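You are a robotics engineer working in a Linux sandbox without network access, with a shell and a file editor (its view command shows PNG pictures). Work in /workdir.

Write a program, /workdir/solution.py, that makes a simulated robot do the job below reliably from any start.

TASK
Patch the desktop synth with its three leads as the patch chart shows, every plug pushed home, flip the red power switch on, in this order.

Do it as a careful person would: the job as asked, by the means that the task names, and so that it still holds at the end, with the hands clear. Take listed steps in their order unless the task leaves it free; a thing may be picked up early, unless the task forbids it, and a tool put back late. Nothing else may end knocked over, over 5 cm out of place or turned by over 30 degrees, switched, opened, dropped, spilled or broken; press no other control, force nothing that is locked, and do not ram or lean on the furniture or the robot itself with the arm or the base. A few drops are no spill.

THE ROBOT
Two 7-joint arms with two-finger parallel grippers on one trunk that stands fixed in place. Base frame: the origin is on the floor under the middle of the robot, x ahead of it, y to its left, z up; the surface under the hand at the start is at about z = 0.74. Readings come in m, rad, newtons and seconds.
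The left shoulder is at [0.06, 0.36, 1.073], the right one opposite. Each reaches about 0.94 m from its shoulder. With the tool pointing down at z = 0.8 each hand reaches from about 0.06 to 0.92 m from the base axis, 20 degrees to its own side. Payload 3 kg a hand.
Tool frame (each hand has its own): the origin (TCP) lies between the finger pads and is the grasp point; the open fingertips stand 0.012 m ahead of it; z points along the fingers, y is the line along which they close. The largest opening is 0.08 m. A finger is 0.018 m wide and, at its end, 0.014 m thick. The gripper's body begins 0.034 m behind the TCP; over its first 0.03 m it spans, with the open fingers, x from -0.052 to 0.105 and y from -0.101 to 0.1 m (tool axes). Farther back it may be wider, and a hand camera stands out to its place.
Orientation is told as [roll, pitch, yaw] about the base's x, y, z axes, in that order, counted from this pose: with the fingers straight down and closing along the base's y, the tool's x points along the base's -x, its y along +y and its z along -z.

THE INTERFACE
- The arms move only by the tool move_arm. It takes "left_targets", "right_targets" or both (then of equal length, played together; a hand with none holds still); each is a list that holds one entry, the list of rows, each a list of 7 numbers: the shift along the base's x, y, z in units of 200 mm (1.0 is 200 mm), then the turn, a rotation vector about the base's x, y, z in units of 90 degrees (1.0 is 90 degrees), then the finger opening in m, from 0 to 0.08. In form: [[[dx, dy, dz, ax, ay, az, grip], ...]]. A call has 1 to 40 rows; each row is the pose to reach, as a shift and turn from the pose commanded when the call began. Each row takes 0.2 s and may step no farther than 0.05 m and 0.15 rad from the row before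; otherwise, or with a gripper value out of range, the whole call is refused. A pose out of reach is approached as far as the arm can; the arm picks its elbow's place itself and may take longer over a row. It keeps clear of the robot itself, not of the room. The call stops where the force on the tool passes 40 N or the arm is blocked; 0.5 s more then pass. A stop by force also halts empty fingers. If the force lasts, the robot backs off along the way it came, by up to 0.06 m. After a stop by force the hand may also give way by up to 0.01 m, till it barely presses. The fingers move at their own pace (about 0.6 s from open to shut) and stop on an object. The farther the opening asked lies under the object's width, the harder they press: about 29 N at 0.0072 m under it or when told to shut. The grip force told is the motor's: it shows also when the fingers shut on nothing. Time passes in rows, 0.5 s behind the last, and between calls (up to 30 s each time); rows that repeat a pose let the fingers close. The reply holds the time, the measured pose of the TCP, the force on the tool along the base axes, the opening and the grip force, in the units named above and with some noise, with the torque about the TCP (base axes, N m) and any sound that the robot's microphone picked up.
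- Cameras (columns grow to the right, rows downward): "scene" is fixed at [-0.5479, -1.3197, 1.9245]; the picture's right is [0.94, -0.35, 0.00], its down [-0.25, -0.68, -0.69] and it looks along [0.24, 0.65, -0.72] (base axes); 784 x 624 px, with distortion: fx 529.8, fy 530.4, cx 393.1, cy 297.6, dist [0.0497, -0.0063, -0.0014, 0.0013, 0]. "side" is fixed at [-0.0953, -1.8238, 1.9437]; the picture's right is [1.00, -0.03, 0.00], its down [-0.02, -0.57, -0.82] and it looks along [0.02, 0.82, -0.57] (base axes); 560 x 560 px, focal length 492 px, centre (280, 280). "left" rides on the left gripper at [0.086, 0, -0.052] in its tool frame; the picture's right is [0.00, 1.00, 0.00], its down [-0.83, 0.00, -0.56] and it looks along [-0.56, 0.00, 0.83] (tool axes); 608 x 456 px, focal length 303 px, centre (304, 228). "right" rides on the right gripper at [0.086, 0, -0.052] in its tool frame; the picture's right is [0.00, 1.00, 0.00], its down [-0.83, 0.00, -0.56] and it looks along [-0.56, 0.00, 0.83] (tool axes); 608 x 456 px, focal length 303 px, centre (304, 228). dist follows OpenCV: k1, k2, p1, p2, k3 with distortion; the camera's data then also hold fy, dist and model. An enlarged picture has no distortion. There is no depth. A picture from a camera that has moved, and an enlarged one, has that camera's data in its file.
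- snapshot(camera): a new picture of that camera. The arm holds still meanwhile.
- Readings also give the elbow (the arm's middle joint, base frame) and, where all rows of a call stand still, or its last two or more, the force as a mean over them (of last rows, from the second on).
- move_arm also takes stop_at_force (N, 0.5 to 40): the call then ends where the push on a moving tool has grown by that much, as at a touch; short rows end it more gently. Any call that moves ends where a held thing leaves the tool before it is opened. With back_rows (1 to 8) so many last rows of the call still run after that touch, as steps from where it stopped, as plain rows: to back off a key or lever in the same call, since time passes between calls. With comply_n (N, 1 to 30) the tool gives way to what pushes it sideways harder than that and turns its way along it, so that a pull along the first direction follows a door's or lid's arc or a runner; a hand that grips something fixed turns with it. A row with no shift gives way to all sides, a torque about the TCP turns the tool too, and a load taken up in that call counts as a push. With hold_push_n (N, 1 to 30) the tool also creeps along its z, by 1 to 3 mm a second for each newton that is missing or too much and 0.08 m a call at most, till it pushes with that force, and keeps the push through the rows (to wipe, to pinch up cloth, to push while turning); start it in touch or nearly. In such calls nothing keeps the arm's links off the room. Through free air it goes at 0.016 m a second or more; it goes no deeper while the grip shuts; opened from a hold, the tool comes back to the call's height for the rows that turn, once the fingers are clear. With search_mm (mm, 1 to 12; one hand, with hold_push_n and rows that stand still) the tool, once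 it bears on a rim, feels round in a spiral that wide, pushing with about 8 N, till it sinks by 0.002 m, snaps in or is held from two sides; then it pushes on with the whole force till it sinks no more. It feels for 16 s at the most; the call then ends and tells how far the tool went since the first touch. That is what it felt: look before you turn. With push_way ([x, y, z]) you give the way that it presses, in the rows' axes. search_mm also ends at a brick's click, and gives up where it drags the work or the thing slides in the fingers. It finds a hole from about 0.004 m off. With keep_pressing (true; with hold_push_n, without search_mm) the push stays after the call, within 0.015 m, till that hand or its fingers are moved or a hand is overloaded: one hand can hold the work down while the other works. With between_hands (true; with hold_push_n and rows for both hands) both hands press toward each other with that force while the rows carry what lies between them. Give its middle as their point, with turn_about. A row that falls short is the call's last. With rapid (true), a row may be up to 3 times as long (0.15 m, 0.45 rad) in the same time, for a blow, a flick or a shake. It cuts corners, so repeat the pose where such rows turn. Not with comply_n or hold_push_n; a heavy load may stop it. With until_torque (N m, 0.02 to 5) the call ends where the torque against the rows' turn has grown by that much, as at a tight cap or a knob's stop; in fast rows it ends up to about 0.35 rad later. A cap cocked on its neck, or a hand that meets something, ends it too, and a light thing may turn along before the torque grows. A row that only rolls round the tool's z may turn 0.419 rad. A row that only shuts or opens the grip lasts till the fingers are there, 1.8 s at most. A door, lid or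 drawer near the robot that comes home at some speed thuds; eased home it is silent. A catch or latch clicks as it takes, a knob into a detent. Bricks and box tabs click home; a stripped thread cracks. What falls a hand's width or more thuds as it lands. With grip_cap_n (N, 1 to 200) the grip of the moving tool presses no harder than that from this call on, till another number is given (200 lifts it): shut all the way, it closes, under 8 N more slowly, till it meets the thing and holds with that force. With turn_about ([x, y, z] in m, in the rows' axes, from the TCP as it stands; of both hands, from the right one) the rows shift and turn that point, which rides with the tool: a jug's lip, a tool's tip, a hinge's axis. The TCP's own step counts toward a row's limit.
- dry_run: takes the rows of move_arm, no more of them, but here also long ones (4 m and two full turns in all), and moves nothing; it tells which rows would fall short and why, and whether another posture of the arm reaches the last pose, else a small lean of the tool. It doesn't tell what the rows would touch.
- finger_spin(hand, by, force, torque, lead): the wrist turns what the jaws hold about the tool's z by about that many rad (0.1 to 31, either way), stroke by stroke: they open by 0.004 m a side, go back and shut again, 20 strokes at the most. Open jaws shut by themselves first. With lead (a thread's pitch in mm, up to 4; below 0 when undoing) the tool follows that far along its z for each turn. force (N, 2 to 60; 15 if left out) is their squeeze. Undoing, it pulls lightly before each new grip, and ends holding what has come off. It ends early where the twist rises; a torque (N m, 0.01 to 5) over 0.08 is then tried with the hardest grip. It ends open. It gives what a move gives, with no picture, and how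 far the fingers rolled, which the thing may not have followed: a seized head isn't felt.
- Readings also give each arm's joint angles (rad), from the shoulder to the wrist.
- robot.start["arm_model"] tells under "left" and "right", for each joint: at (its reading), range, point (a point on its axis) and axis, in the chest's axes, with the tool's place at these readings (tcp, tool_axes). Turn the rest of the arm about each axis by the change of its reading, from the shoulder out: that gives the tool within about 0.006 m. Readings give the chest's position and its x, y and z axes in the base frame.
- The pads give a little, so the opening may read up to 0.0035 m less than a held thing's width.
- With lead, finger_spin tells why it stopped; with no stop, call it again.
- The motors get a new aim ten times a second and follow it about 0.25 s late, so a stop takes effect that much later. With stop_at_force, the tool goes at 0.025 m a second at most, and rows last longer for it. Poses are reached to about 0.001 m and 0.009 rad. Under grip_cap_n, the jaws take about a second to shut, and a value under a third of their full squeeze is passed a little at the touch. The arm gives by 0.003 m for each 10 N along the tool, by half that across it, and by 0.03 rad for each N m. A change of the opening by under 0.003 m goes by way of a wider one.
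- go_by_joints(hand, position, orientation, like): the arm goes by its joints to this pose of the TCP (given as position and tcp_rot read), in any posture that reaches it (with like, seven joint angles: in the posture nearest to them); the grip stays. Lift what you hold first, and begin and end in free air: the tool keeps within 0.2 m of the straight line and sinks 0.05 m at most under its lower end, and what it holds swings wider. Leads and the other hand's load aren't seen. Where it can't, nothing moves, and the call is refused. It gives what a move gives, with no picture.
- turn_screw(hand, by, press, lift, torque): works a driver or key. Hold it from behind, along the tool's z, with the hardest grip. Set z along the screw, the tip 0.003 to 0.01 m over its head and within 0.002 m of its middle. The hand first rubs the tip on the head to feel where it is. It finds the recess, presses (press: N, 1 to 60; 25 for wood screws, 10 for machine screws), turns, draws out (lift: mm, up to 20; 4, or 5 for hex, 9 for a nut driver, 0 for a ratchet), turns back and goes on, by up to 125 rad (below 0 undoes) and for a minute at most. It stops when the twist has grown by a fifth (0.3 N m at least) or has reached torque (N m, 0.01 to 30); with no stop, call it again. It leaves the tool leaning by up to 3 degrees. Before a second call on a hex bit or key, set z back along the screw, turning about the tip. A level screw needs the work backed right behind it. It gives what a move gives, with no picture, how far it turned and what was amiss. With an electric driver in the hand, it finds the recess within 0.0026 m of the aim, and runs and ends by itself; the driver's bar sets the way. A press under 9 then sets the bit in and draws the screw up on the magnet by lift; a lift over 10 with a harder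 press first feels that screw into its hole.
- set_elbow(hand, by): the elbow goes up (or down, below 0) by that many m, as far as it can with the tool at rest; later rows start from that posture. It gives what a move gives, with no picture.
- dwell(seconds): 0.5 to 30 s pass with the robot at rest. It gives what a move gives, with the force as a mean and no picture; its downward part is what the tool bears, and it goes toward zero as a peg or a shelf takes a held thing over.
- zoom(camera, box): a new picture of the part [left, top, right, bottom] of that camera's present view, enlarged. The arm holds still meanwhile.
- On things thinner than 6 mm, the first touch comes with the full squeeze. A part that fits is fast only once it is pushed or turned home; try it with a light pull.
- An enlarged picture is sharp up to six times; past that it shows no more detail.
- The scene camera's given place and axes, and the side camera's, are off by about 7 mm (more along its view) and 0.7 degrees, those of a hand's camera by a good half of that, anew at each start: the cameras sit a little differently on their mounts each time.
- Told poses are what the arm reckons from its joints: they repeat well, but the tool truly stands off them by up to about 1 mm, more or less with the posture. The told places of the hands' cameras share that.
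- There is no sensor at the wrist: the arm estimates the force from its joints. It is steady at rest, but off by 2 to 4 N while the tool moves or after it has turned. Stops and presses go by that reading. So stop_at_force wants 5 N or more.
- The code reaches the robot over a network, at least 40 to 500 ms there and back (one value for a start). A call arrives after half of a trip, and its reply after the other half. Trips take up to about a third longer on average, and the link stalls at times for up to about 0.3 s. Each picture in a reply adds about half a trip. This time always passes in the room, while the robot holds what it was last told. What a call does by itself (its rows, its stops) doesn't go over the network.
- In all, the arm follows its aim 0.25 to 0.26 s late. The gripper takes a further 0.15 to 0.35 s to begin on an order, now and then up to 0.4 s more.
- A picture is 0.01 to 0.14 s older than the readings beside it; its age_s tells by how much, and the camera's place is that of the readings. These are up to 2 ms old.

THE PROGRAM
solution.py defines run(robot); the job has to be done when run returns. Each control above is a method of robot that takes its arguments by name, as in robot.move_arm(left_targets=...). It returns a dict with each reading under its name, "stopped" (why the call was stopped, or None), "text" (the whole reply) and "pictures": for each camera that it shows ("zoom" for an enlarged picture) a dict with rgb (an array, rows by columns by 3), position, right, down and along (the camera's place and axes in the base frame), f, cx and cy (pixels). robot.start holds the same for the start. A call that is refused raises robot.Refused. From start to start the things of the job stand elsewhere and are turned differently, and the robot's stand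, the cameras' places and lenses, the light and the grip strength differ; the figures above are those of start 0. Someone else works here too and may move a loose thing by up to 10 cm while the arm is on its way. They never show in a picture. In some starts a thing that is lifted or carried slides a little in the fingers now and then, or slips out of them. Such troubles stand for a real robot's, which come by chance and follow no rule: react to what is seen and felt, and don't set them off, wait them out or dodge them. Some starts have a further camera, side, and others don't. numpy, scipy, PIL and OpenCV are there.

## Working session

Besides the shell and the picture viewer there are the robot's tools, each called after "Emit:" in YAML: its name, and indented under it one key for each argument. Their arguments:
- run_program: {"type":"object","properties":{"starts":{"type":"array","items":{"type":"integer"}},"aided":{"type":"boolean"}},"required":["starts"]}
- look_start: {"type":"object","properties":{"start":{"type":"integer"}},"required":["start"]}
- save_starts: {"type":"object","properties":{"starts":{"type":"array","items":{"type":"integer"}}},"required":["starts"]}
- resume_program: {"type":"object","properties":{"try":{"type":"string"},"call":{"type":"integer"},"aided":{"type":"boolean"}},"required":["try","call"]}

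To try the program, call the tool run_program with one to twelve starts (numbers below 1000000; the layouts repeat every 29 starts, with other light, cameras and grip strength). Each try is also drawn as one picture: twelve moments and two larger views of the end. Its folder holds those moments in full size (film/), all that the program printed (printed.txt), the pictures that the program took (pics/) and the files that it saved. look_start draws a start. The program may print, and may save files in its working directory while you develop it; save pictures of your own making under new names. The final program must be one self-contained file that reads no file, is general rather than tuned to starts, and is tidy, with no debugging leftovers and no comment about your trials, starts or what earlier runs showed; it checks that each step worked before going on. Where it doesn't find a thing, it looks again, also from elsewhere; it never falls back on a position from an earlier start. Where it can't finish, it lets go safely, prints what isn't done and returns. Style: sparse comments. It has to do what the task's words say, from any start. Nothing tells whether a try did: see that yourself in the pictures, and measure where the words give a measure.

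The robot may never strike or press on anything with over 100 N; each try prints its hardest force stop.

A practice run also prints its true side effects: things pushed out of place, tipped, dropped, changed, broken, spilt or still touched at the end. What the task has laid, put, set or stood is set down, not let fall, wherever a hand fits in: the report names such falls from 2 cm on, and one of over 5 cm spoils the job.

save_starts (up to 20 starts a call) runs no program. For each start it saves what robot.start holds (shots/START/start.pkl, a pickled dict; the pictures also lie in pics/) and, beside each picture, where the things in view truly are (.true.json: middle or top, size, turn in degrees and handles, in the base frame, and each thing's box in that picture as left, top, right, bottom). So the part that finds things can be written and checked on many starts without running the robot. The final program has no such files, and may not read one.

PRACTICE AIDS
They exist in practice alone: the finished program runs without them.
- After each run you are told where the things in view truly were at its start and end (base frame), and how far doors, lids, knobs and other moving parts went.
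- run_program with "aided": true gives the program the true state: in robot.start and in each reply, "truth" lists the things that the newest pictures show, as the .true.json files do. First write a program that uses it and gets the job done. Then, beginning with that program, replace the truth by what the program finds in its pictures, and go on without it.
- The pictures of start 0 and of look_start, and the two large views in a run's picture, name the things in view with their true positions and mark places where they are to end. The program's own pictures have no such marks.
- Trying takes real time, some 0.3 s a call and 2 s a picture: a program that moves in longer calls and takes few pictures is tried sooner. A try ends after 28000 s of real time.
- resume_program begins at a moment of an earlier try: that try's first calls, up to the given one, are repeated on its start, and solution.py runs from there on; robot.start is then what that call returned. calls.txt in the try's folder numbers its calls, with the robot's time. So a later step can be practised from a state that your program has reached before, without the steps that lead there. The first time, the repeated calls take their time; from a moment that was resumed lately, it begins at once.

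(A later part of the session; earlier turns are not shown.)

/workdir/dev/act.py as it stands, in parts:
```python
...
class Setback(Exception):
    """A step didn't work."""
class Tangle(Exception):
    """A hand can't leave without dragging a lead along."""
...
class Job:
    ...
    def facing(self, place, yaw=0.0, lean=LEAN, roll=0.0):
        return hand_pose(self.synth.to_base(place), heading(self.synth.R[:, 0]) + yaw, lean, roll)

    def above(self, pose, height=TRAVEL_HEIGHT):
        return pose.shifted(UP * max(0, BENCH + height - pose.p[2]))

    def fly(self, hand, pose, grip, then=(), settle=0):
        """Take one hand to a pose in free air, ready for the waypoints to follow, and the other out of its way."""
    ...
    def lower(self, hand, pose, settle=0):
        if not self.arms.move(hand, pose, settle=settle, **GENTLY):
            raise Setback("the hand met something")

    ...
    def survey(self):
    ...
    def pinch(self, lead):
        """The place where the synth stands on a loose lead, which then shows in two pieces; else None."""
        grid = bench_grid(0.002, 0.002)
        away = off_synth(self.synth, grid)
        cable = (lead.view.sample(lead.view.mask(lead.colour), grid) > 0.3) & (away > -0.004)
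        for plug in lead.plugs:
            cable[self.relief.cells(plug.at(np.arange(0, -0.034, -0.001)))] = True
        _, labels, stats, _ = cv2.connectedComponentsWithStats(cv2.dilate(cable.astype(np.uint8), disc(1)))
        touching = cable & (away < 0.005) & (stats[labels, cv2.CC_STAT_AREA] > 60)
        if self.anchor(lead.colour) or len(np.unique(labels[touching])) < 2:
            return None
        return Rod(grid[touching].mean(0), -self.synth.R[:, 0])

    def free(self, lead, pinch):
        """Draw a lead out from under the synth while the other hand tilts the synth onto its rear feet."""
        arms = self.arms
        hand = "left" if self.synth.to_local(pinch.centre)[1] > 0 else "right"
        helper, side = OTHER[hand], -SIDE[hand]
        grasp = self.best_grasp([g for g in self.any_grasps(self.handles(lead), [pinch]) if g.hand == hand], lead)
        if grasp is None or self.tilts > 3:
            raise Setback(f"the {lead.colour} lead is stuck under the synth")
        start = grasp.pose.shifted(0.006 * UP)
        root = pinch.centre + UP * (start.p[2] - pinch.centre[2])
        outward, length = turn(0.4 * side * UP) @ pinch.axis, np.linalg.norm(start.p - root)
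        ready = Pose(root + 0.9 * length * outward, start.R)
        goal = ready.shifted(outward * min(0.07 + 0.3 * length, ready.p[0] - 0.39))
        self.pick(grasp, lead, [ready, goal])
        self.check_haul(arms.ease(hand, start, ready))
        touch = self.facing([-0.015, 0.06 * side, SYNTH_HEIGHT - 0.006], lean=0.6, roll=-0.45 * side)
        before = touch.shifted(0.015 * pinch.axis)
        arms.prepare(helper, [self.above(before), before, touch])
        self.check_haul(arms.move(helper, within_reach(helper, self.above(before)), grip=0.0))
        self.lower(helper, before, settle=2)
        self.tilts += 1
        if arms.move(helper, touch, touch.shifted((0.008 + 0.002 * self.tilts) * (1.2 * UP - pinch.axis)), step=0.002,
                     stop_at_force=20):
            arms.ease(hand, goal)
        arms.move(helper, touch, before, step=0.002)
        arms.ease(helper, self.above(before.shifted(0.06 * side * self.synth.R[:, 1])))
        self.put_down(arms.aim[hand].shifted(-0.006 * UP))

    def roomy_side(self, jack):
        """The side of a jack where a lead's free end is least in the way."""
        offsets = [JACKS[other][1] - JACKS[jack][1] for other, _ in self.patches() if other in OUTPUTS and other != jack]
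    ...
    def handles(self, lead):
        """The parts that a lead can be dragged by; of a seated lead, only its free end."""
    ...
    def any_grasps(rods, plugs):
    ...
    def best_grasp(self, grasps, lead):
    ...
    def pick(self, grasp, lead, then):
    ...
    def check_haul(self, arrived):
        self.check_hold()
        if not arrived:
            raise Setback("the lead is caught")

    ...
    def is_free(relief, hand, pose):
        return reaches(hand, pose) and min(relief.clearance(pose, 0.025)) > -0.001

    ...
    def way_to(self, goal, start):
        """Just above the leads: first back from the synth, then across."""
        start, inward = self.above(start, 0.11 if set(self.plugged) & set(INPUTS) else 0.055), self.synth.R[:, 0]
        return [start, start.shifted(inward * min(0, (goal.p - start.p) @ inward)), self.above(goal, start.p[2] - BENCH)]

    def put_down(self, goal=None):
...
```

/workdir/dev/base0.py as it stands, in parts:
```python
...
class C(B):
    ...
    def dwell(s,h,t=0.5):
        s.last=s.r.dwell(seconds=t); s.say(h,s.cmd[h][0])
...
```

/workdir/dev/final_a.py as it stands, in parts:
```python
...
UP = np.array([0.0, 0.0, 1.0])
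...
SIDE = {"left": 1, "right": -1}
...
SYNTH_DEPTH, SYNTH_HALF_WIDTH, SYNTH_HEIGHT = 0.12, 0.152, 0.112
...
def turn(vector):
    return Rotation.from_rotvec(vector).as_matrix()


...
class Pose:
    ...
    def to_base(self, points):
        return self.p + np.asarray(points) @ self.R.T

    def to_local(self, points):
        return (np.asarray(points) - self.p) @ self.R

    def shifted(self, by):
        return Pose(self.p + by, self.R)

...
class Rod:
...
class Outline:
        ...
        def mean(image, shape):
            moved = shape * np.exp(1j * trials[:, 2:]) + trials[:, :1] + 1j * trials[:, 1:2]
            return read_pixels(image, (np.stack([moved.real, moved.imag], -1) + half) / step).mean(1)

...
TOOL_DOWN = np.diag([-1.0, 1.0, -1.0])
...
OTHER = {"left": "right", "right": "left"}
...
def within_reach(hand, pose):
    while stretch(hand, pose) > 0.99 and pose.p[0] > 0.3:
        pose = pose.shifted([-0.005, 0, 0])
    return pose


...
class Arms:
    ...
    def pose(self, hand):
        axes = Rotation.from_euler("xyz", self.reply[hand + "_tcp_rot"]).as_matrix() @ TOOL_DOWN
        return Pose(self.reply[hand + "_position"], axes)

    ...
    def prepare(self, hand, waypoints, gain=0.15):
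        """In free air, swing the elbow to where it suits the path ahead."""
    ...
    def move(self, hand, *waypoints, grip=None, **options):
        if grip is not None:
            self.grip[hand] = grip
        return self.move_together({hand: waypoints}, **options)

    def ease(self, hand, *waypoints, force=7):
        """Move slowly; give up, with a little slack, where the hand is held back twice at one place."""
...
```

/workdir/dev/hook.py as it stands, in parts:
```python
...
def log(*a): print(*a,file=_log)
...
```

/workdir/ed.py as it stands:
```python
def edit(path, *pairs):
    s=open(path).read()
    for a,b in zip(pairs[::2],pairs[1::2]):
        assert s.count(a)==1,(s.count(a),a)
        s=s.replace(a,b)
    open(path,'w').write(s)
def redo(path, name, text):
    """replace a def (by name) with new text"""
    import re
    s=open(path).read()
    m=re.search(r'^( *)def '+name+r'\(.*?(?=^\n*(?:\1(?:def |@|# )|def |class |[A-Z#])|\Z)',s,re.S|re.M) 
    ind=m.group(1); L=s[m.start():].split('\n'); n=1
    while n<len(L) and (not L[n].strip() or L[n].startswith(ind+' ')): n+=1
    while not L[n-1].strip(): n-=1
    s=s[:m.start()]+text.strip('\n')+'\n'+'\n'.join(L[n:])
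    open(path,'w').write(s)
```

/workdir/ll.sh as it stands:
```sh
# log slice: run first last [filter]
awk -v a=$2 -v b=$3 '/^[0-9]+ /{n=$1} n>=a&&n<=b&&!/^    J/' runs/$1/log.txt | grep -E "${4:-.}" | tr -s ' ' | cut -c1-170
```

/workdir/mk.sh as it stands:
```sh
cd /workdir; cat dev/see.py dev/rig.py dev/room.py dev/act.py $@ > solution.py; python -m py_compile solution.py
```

View /workdir/v/a.png

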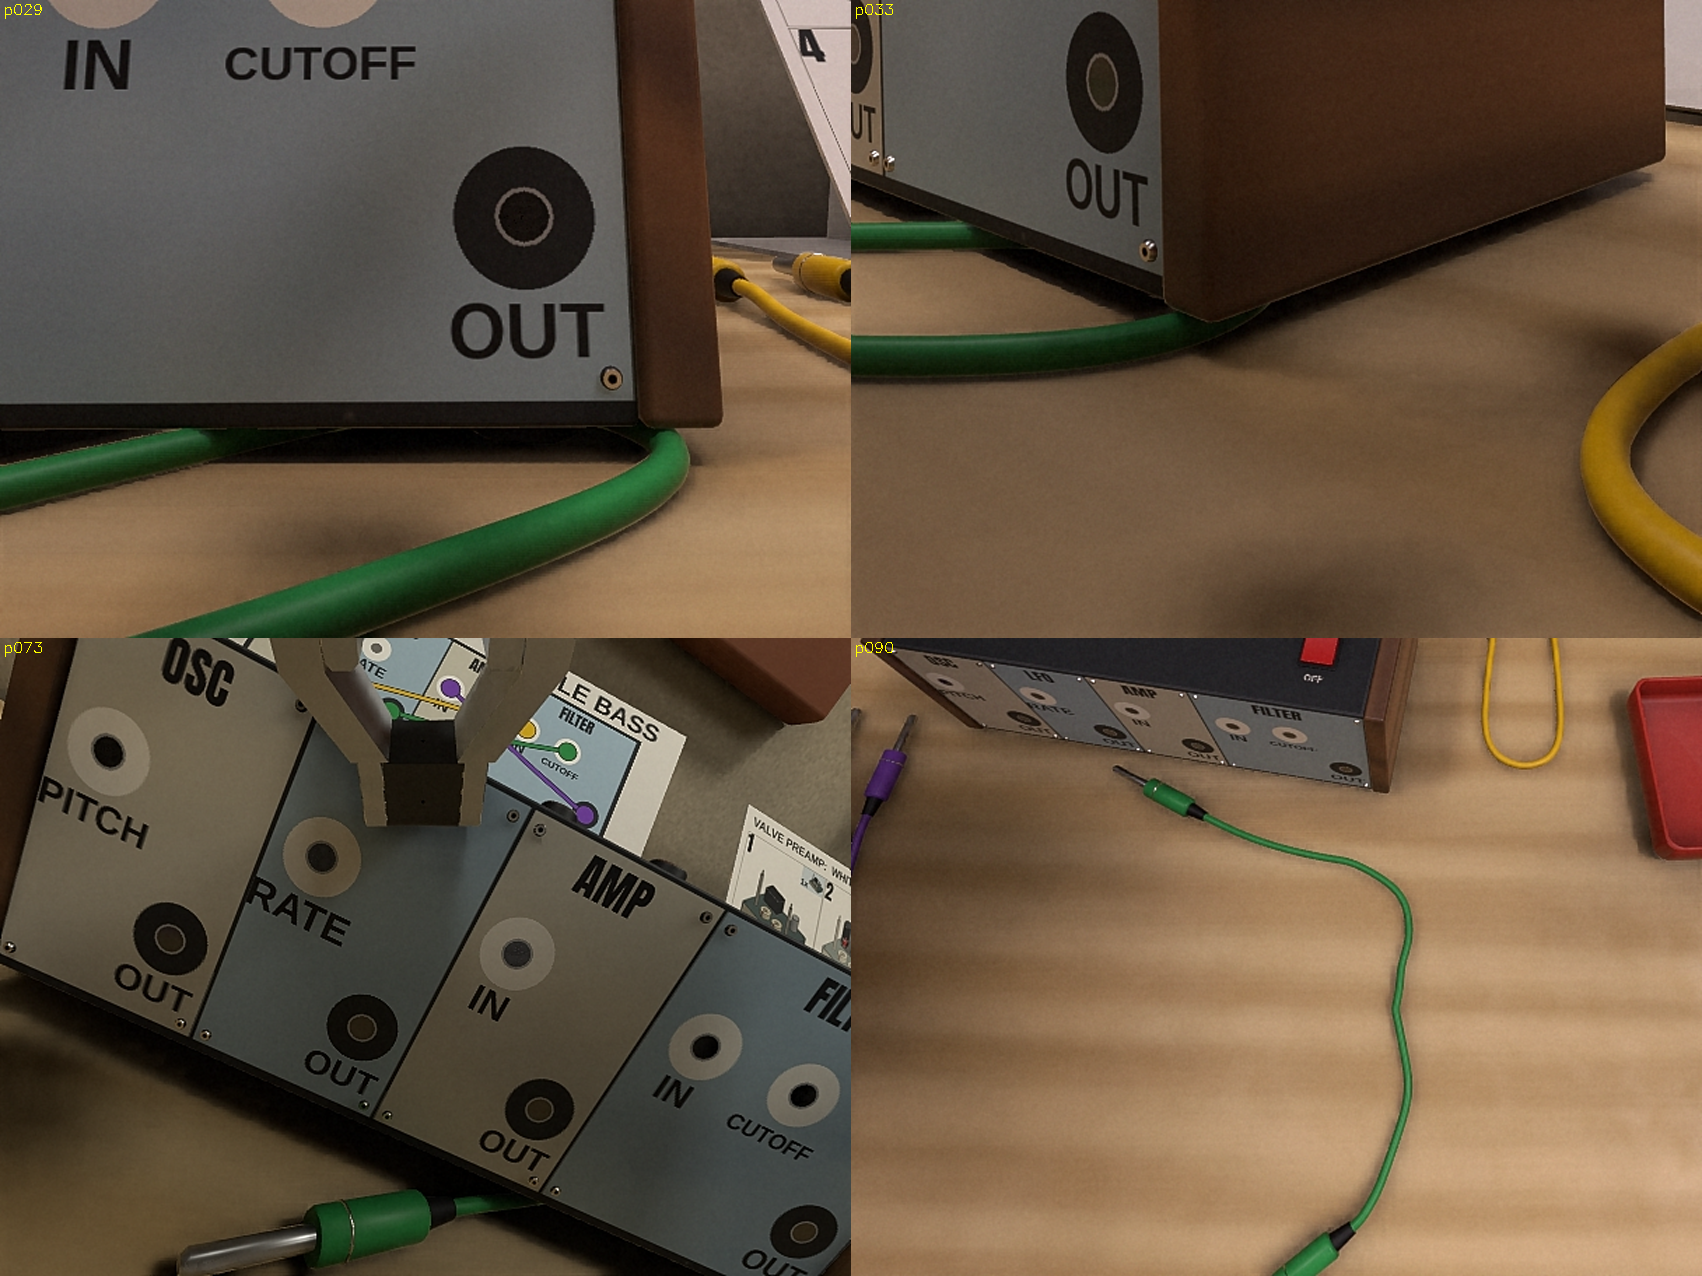

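```bash
cd /workdir && cat > dev/x1.py <<'E'


def _probe(self,lead,pinch):
    arms=self.arms
    for kind,y,slope in (('pad',0.04,1.2),('pad',0,1.2),('shut',0,0.9),('shut',0.03,0.9)):
        S=self.synth; inward=S.R[:,0]
        if kind=='shut': touch=self.facing([-0.015,y,SYNTH_HEIGHT-0.006],lean=0.6,roll=-0.45)
        else:
            R=S.R@turn([-0.45,0,0])@turn([0,-0.6,0])@turn(-np.pi/2*UP)@TOOL_DOWN
            tip=min(([0,s*0.04,0.012] for s in (1,-1)),key=lambda t:(R@t)[2])
            touch=Pose(S.to_base([0,y,0.098])-R@tip,R)
        before=touch.shifted(-0.015*inward)
        log('# probe',kind,y)
        self.fly('left',self.above(before),0.08*(kind=='pad'),[before,touch])
        self.lower('left',before,settle=2)
        arms.move('left',touch,step=0.002)
        for d in (0.008,0.013,0.018):
            arms.move('left',touch.shifted(d*(inward+slope*UP)),step=0.002,settle=1)
        self.arms.robot.dwell(seconds=6)
        arms.move('right',arms.aim['right'].shifted(0.04*UP),step=0.005,stop_at_force=7)
        self.arms.robot.dwell(seconds=1)
        arms.move('left',touch,before,step=0.002)
        self.survey()
    raise Tangle('end')
Job.free=_probe
E
sh mk.sh dev/hook.py dev/x1.py
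```

```text
(no output)
```

Emit:
run_program:
  starts: [20,328]
  aided: true

```text
start 20: the program ran to its end; ended at 190 s after 80 calls; force stops 0; side effects: none; picture: runs/030_start20/film.png
truly, at the start (base frame, m): yellow synth lead middle [0.747, -0.309, 0.743]; yellow synth plug middle [0.865, -0.297, 0.747], turned -95.0 degrees; yellow synth plug middle [0.862, -0.339, 0.747], turned -95.0 degrees; green synth lead middle [0.661, -0.157, 0.743]; green synth plug middle [0.576, -0.074, 0.747], turned 35.0 degrees; green synth plug middle [0.611, -0.05, 0.747], turned 35.0 degrees; purple synth lead middle [0.564, 0.169, 0.743]; purple synth plug middle [0.683, 0.175, 0.747], turned -97.0 degrees; purple synth plug middle [0.677, 0.133, 0.747], turned -97.0 degrees; red power switch middle [0.728, -0.186, 0.857], turned to -14.0 degrees (shut -14.0, open 14.0); desktop synth tune knob middle [0.763, 0.031, 0.86], turned to -20.0 degrees (shut -140.0, open 140.0); desktop synth speed knob middle [0.76, -0.024, 0.86], turned to 40.0 degrees (shut -140.0, open 140.0); desktop synth volume knob middle [0.758, -0.079, 0.86], turned to -60.0 degrees (shut -140.0, open 140.0); thumb nut middle [0.656, -0.537, 0.892], turned -90.0 degrees; desktop synth cutoff knob middle [0.755, -0.131, 0.861], turned to 75.0 degrees (shut -140.0, open 140.0)
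truly, at the end (base frame, m): yellow synth lead middle [0.747, -0.309, 0.743]; yellow synth plug middle [0.865, -0.297, 0.747], turned -95.0 degrees; yellow synth plug middle [0.862, -0.339, 0.747], turned -95.0 degrees; green synth lead middle [0.662, -0.157, 0.743]; green synth plug middle [0.576, -0.074, 0.747], turned 36.0 degrees; green synth plug middle [0.611, -0.051, 0.747], turned 36.0 degrees; purple synth lead middle [0.564, 0.169, 0.743]; purple synth plug middle [0.683, 0.175, 0.747], turned -97.0 degrees; purple synth plug middle [0.677, 0.133, 0.747], turned -97.0 degrees; red power switch middle [0.73, -0.184, 0.857], turned to -14.0 degrees (shut -14.0, open 14.0); desktop synth cutoff knob middle [0.759, -0.13, 0.86], turned to 75.0 degrees (shut -140.0, open 140.0); desktop synth volume knob middle [0.763, -0.078, 0.86], turned to -60.0 degrees (shut -140.0, open 140.0); desktop synth tune knob middle [0.771, 0.031, 0.86], turned to -20.0 degrees (shut -140.0, open 140.0); desktop synth speed knob middle [0.767, -0.023, 0.86], turned to 40.0 degrees (shut -140.0, open 140.0); thumb nut middle [0.656, -0.537, 0.892], turned -90.0 degrees; desktop synth middle [0.756, -0.078, 0.797], turned -94.0 degrees
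truly, parts that move: red power switch turns from -14 (shut) to 14 (open) degrees: -14 at the start, -14 to -14 on the way, -14 at the end; desktop synth tune knob turns from -140 (shut) to 140 (open) degrees: -20 at the start, -20 to -20 on the way, -20 at the end; desktop synth speed knob turns from -140 (shut) to 140 (open) degrees: 40 at the start, 40 to 40 on the way, 40 at the end; desktop synth volume knob turns from -140 (shut) to 140 (open) degrees: -60 at the start, -60 to -60 on the way, -60 at the end; desktop synth cutoff knob turns from -140 (shut) to 140 (open) degrees: 75 at the start, 75 to 75 on the way, 75 at the end
Stopped: end
Not done: the green plug in LFO OUT, the yellow plug in OSC OUT, the purple plug in FILTER OUT, the green plug in FILTER CUTOFF, the purple plug in AMP IN, the yellow plug in FILTER IN, the power switch

start 328: the program ran to its end; ended at 201 s after 83 calls; force stops 0; side effects: none; picture: runs/030_start328/film.png
truly, at the start (base frame, m): yellow synth lead middle [0.654, -0.315, 0.743]; yellow synth plug middle [0.742, -0.272, 0.747], turned -49.0 degrees; yellow synth plug middle [0.77, -0.303, 0.747], turned -49.0 degrees; green synth lead middle [0.66, -0.159, 0.743]; green synth plug middle [0.588, -0.064, 0.747], turned 27.0 degrees; green synth plug middle [0.625, -0.045, 0.747], turned 27.0 degrees; purple synth lead middle [0.617, 0.219, 0.743]; purple synth plug middle [0.73, 0.255, 0.747], turned -83.0 degrees; purple synth plug middle [0.735, 0.213, 0.747], turned -83.0 degrees; red power switch middle [0.724, -0.122, 0.857], turned to -14.0 degrees (shut -14.0, open 14.0); thumb nut middle [0.606, -0.487, 0.892], turned -90.0 degrees; desktop synth tune knob middle [0.784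, 0.089, 0.86], turned to -20.0 degrees (shut -140.0, open 140.0); desktop synth speed knob middle [0.775, 0.035, 0.86], turned to 40.0 degrees (shut -140.0, open 140.0); desktop synth volume knob middle [0.766, -0.02, 0.86], turned to -60.0 degrees (shut -140.0, open 140.0); valve guard middle [0.606, -0.555, 0.859], turned -90.0 degrees; desktop synth cutoff knob middle [0.758, -0.071, 0.86], turned to 75.0 degrees (shut -140.0, open 140.0)
truly, at the end (base frame, m): yellow synth lead middle [0.654, -0.315, 0.743]; yellow synth plug middle [0.742, -0.272, 0.747], turned -49.0 degrees; yellow synth plug middle [0.77, -0.303, 0.747], turned -49.0 degrees; green synth lead middle [0.66, -0.159, 0.743]; green synth plug middle [0.588, -0.064, 0.747], turned 27.0 degrees; green synth plug middle [0.625, -0.045, 0.747], turned 27.0 degrees; purple synth lead middle [0.617, 0.219, 0.743]; purple synth plug middle [0.73, 0.255, 0.747], turned -83.0 degrees; purple synth plug middle [0.735, 0.213, 0.747], turned -83.0 degrees; red power switch middle [0.727, -0.121, 0.856], turned to -14.0 degrees (shut -14.0, open 14.0); thumb nut middle [0.606, -0.487, 0.892], turned -90.0 degrees; desktop synth cutoff knob middle [0.762, -0.071, 0.86], turned to 75.0 degrees (shut -140.0, open 140.0); desktop synth tune knob middle [0.793, 0.088, 0.86], turned to -20.0 degrees (shut -140.0, open 140.0); desktop synth speed knob middle [0.782, 0.034, 0.86], turned to 40.0 degrees (shut -140.0, open 140.0); desktop synth volume knob middle [0.772, -0.02, 0.86], turned to -60.0 degrees (shut -140.0, open 140.0); scrap tray middle [0.62, -0.375, 0.754], turned -88.0 degrees
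truly, parts that move: red power switch turns from -14 (shut) to 14 (open) degrees: -14 at the start, -14 to -14 on the way, -14 at the end; desktop synth tune knob turns from -140 (shut) to 140 (open) degrees: -20 at the start, -20 to -20 on the way, -20 at the end; desktop synth speed knob turns from -140 (shut) to 140 (open) degrees: 40 at the start, 40 to 40 on the way, 40 at the end; desktop synth volume knob turns from -140 (shut) to 140 (open) degrees: -60 at the start, -60 to -60 on the way, -60 at the end; desktop synth cutoff knob turns from -140 (shut) to 140 (open) degrees: 75 at the start, 75 to 75 on the way, 75 at the end
Stopped: end
Not done: the green plug in LFO OUT, the yellow plug in OSC OUT, the purple plug in FILTER OUT, the green plug in FILTER CUTOFF, the purple plug in AMP IN, the yellow plug in FILTER IN, the power switch
```

```bash
cd /workdir && for s in 20 328; do sh ll.sh 030_start$s 24 180 'probe l|# probe|T desk|!!|SETB|Error' | sed -e 's/\] \[.*\] F/] F/' | cut -c1-110; done
```

```text
# probe pad 0.04
25 t43 fly<_probe l [705.7 -20.2 960.9] F [-1.0, -0.3, -3.1] w80.1
 T desktop [([0.753, -0.079, 0.799], -3.0, -88)]
 T desktop [([0.756, -0.079, 0.801], -3.0, -86)]
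 T desktop [([0.758, -0.079, 0.802], -3.0, -84)]
 T desktop [([0.759, -0.079, 0.802], -3.0, -84)]
 T desktop [([0.758, -0.079, 0.802], -3.0, -84)]
 T desktop [([0.754, -0.078, 0.797], -4.0, -90)]
# probe pad 0
39 t81 fly<_probe l [707. -59.2 959.4] F [1.7, 0.9, -1.2] w80.1
 T desktop [([0.755, -0.078, 0.799], -4.0, -88)]
 T desktop [([0.758, -0.078, 0.801], -4.0, -85)]
 T desktop [([0.761, -0.079, 0.803], -4.0, -83)]
 T desktop [([0.754, -0.078, 0.797], -4.0, -90)]
# probe shut 0
53 t118 fly<_probe l [663.9 -71.7 960. ] F [-1.6, -3.1, 0.8] w0.0
 T desktop [([0.755, -0.078, 0.797], -4.0, -90)]
 T desktop [([0.757, -0.078, 0.8], -4.0, -87)]
 T desktop [([0.76, -0.079, 0.802], -4.0, -84)]
 T desktop [([0.755, -0.078, 0.797], -4.0, -90)]
# probe shut 0.03
67 t156 fly<_probe l [667.1 -41.8 960.2] F [-1.6, 0.1, 0.7] w0.0
 T desktop [([0.755, -0.078, 0.798], -4.0, -89)]
 T desktop [([0.759, -0.078, 0.8], -4.0, -87)]
 T desktop [([0.762, -0.078, 0.802], -4.0, -84)]
 T desktop [([0.756, -0.078, 0.797], -4.0, -90)]
# probe pad 0.04
25 t45 fly<_probe l [720.5 43.6 960.4] F [-0.4, 2.7, -3.0] w80.0
 T desktop [([0.761, -0.019, 0.798], -9.0, -89)]
 T desktop [([0.765, -0.019, 0.8], -10.0, -87)]
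 T desktop [([0.767, -0.019, 0.801], -11.0, -86)]
 T desktop [([0.764, -0.018, 0.797], -11.0, -90)]
# probe pad 0
39 t84 fly<_probe l [719.1 5.8 960.1] F [-0.9, -1.5, 0.9] w80.0
 T desktop [([0.765, -0.019, 0.798], -11.0, -89)]
 T desktop [([0.768, -0.019, 0.801], -11.0, -86)]
 T desktop [([0.77, -0.02, 0.803], -11.0, -84)]
 T desktop [([0.764, -0.018, 0.797], -11.0, -90)]
# probe shut 0
55 t126 fly<_probe l [674.6 -0.5 960.5] F [0.2, -2.7, 3.3] w0.0
 T desktop [([0.765, -0.019, 0.798], -11.0, -89)]
 T desktop [([0.767, -0.019, 0.8], -11.0, -87)]
 T desktop [([0.77, -0.02, 0.802], -11.0, -84)]
 T desktop [([0.771, -0.02, 0.802], -11.0, -84)]
 T desktop [([0.765, -0.019, 0.797], -11.0, -90)]
# probe shut 0.03
70 t166 fly<_probe l [682.6 29.3 959.9] F [1.3, 0.0, -0.5] w0.0
 T desktop [([0.766, -0.019, 0.798], -11.0, -89)]
 T desktop [([0.768, -0.019, 0.8], -11.0, -86)]
 T desktop [([0.772, -0.02, 0.802], -11.0, -84)]
 T desktop [([0.766, -0.018, 0.797], -11.0, -90)]
```

```bash
cd /workdir && python - <<'E'
from ed import *
redo('dev/act.py','free','''
    def free(self, lead, pinch):
        """Draw a lead out from under the synth while the other hand tilts the synth onto its rear feet."""
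        arms, inward = self.arms, self.synth.R[:, 0]
        hand = "left" if self.synth.to_local(pinch.centre)[1] > 0 else "right"
        helper, side = OTHER[hand], -SIDE[hand]
        outermost = sorted(lead.plugs, key=lambda plug: side * self.synth.to_local(plug.centre)[1])[:1]
        grasp = self.best_grasp([g for g in self.any_grasps(self.handles(lead), outermost) if g.hand == hand], lead)
        if grasp is None or self.tilts > 3:
            raise Setback(f"the {lead.colour} lead is stuck under the synth")
        slack = 0.8 * np.linalg.norm(grasp.pose.p - pinch.centre)
        places = [Pose(pinch.centre - slack * turn(side * angle * UP) @ inward + 0.04 * UP, grasp.pose.R)
                  for angle in (0.55, 0.8, 0.3, 1.1)]
        ready = max(places, key=lambda place: self.is_free(self.relief, hand, place))
        goal = ready.shifted(-inward * min(0.13, ready.p[0] - 0.4))
        self.pick(grasp, lead, [ready, goal])
        self.check_haul(arms.ease(hand, *self.way_to(ready, grasp.pose)))
        touch = self.facing([-0.015, 0.02 * side, SYNTH_HEIGHT - 0.006], lean=0.6, roll=-0.45 * side)
        before = touch.shifted(-0.015 * inward)
        aloft = within_reach(helper, self.above(before.shifted(0.05 * side * self.synth.R[:, 1])))
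        arms.prepare(helper, [aloft, before, touch])
        arms.move(helper, aloft, grip=0.0)
        self.lower(helper, before, settle=2)
        self.tilts += 1
        if arms.move(helper, touch, touch.shifted(0.018 * inward + 0.016 * UP), step=0.002, stop_at_force=22):
            arms.ease(hand, goal)
        arms.move(helper, touch, before, step=0.002)
        arms.move(helper, aloft, step=0.02)
        self.put_down(arms.aim[hand].shifted(UP * (grasp.pose.p[2] - arms.aim[hand].p[2])))
''')
edit('dev/act.py','''        return Rod(grid[touching].mean(0), -self.synth.R[:, 0])''','''        return Rod(max(grid[touching], key=lambda spot: abs(self.synth.to_local(spot)[1])), -self.synth.R[:, 0])''')
E
sh mk.sh dev/hook.py; grep -l 'pinch ->' runs/*/log.txt | while read f; do echo $f $(grep -m1 -B1 'pinch ->' $f | cut -c1-110); done
```

```text
runs/012_start3/log.txt # 136 t316 inspect purple -> purple ['P[123, 269, 7]34/0', 'P[147, 234, 7]34/0'] cable17 # 136 t316 pinch -> R[20, 149, 2]-180/-0
runs/012_start9/log.txt # 24 t37 inspect green -> green ['P[-96, -81, 8]126/-0', 'P[-63, -56, 8]127/-0'] cable18 # 24 t37 pinch -> R[5, -140, 4]-180/-0
runs/013_start38/log.txt # 24 t36 inspect green -> green ['P[-96, -80, 7]126/-0', 'P[-62, -55, 7]126/-0'] cable18 # 24 t36 pinch -> R[6, -139, 2]180/0
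runs/015_start264/log.txt # 114 t283 inspect purple -> purple ['P[125, 269, 7]34/1', 'P[148, 234, 7]34/1'] cable17 # 114 t283 pinch -> R[22, 150, 2]-180/0
runs/018_start293/log.txt # 146 t324 inspect purple -> purple ['P[117, 269, 6]35/1', 'P[141, 235, 6]35/0'] cable19 # 146 t324 pinch -> R[19, 147, 2]-180/0
runs/023_start322/log.txt # 116 t293 inspect purple -> purple ['P[126, 269, 7]34/1', 'P[149, 235, 7]34/0'] cable18 # 116 t293 pinch -> R[23, 150, 2]180/-0
runs/023_start328/log.txt # 24 t43 inspect green -> green ['P[-98, -80, 7]126/-0', 'P[-64, -55, 7]126/-0'] cable18 # 24 t43 pinch -> R[5, -140, 2]180/-0
runs/024_start351/log.txt # 164 t420 inspect purple -> purple ['P[119, 270, 6]35/0', 'P[144, 235, 6]35/0'] cable19 # 164 t420 pinch -> R[19, 147, 2]180/-0
runs/024_start357/log.txt # 24 t37 inspect green -> green ['P[-97, -79, 7]126/-0', 'P[-63, -54, 7]127/-0'] cable19 # 24 t37 pinch -> R[7, -141, 2]180/0
runs/027_start20/log.txt # 24 t38 inspect green -> green ['P[-110, -10, 7]128/-0', 'P[-77, 16, 7]128/-0'] cable15 # 24 t38 pinch -> R[-2, -90, 3]180/0
runs/027_start328/log.txt # 24 t40 inspect green -> green ['P[-98, -80, 6]126/0', 'P[-64, -55, 6]127/0'] cable17 # 24 t40 pinch -> R[6, -141, 2]180/-0
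runs/027_start49/log.txt # 24 t44 inspect green -> green ['P[-110, -10, 6]128/0', 'P[-76, 15, 6]128/0'] cable14 # 24 t44 pinch -> R[-2, -89, 2]180/-0
runs/028_start20/log.txt # 24 t38 inspect green -> green ['P[-110, -9, 7]128/-0', 'P[-77, 17, 7]128/-0'] cable15 # 24 t38 pinch -> R[-2, -87, 2]180/-0
runs/028_start328/log.txt # 24 t41 inspect green -> green ['P[-64, -55, 7]126/-0', 'P[-98, -80, 7]126/-0'] cable18 # 24 t41 pinch -> R[5, -140, 2]180/0
runs/028_start49/log.txt # 24 t44 inspect green -> green ['P[-109, -10, 6]128/0', 'P[-76, 15, 6]128/0'] cable14 # 24 t44 pinch -> R[-1, -97, 2]180/-0
runs/029_start20/log.txt # 24 t39 inspect green -> green ['P[-111, -9, 7]128/-0', 'P[-77, 16, 7]128/-0'] cable14 # 24 t39 pinch -> R[-2, -91, 2]-180/-0
runs/030_start20/log.txt # 24 t38 inspect green -> green ['P[-111, -9, 7]128/-0', 'P[-77, 16, 7]128/-0'] cable14 # 24 t38 pinch -> R[-2, -90, 3]180/-0
runs/030_start328/log.txt # 24 t40 inspect green -> green ['P[-98, -80, 6]126/0', 'P[-64, -55, 6]127/0'] cable18 # 24 t40 pinch -> R[4, -139, 2]-180/-0
```

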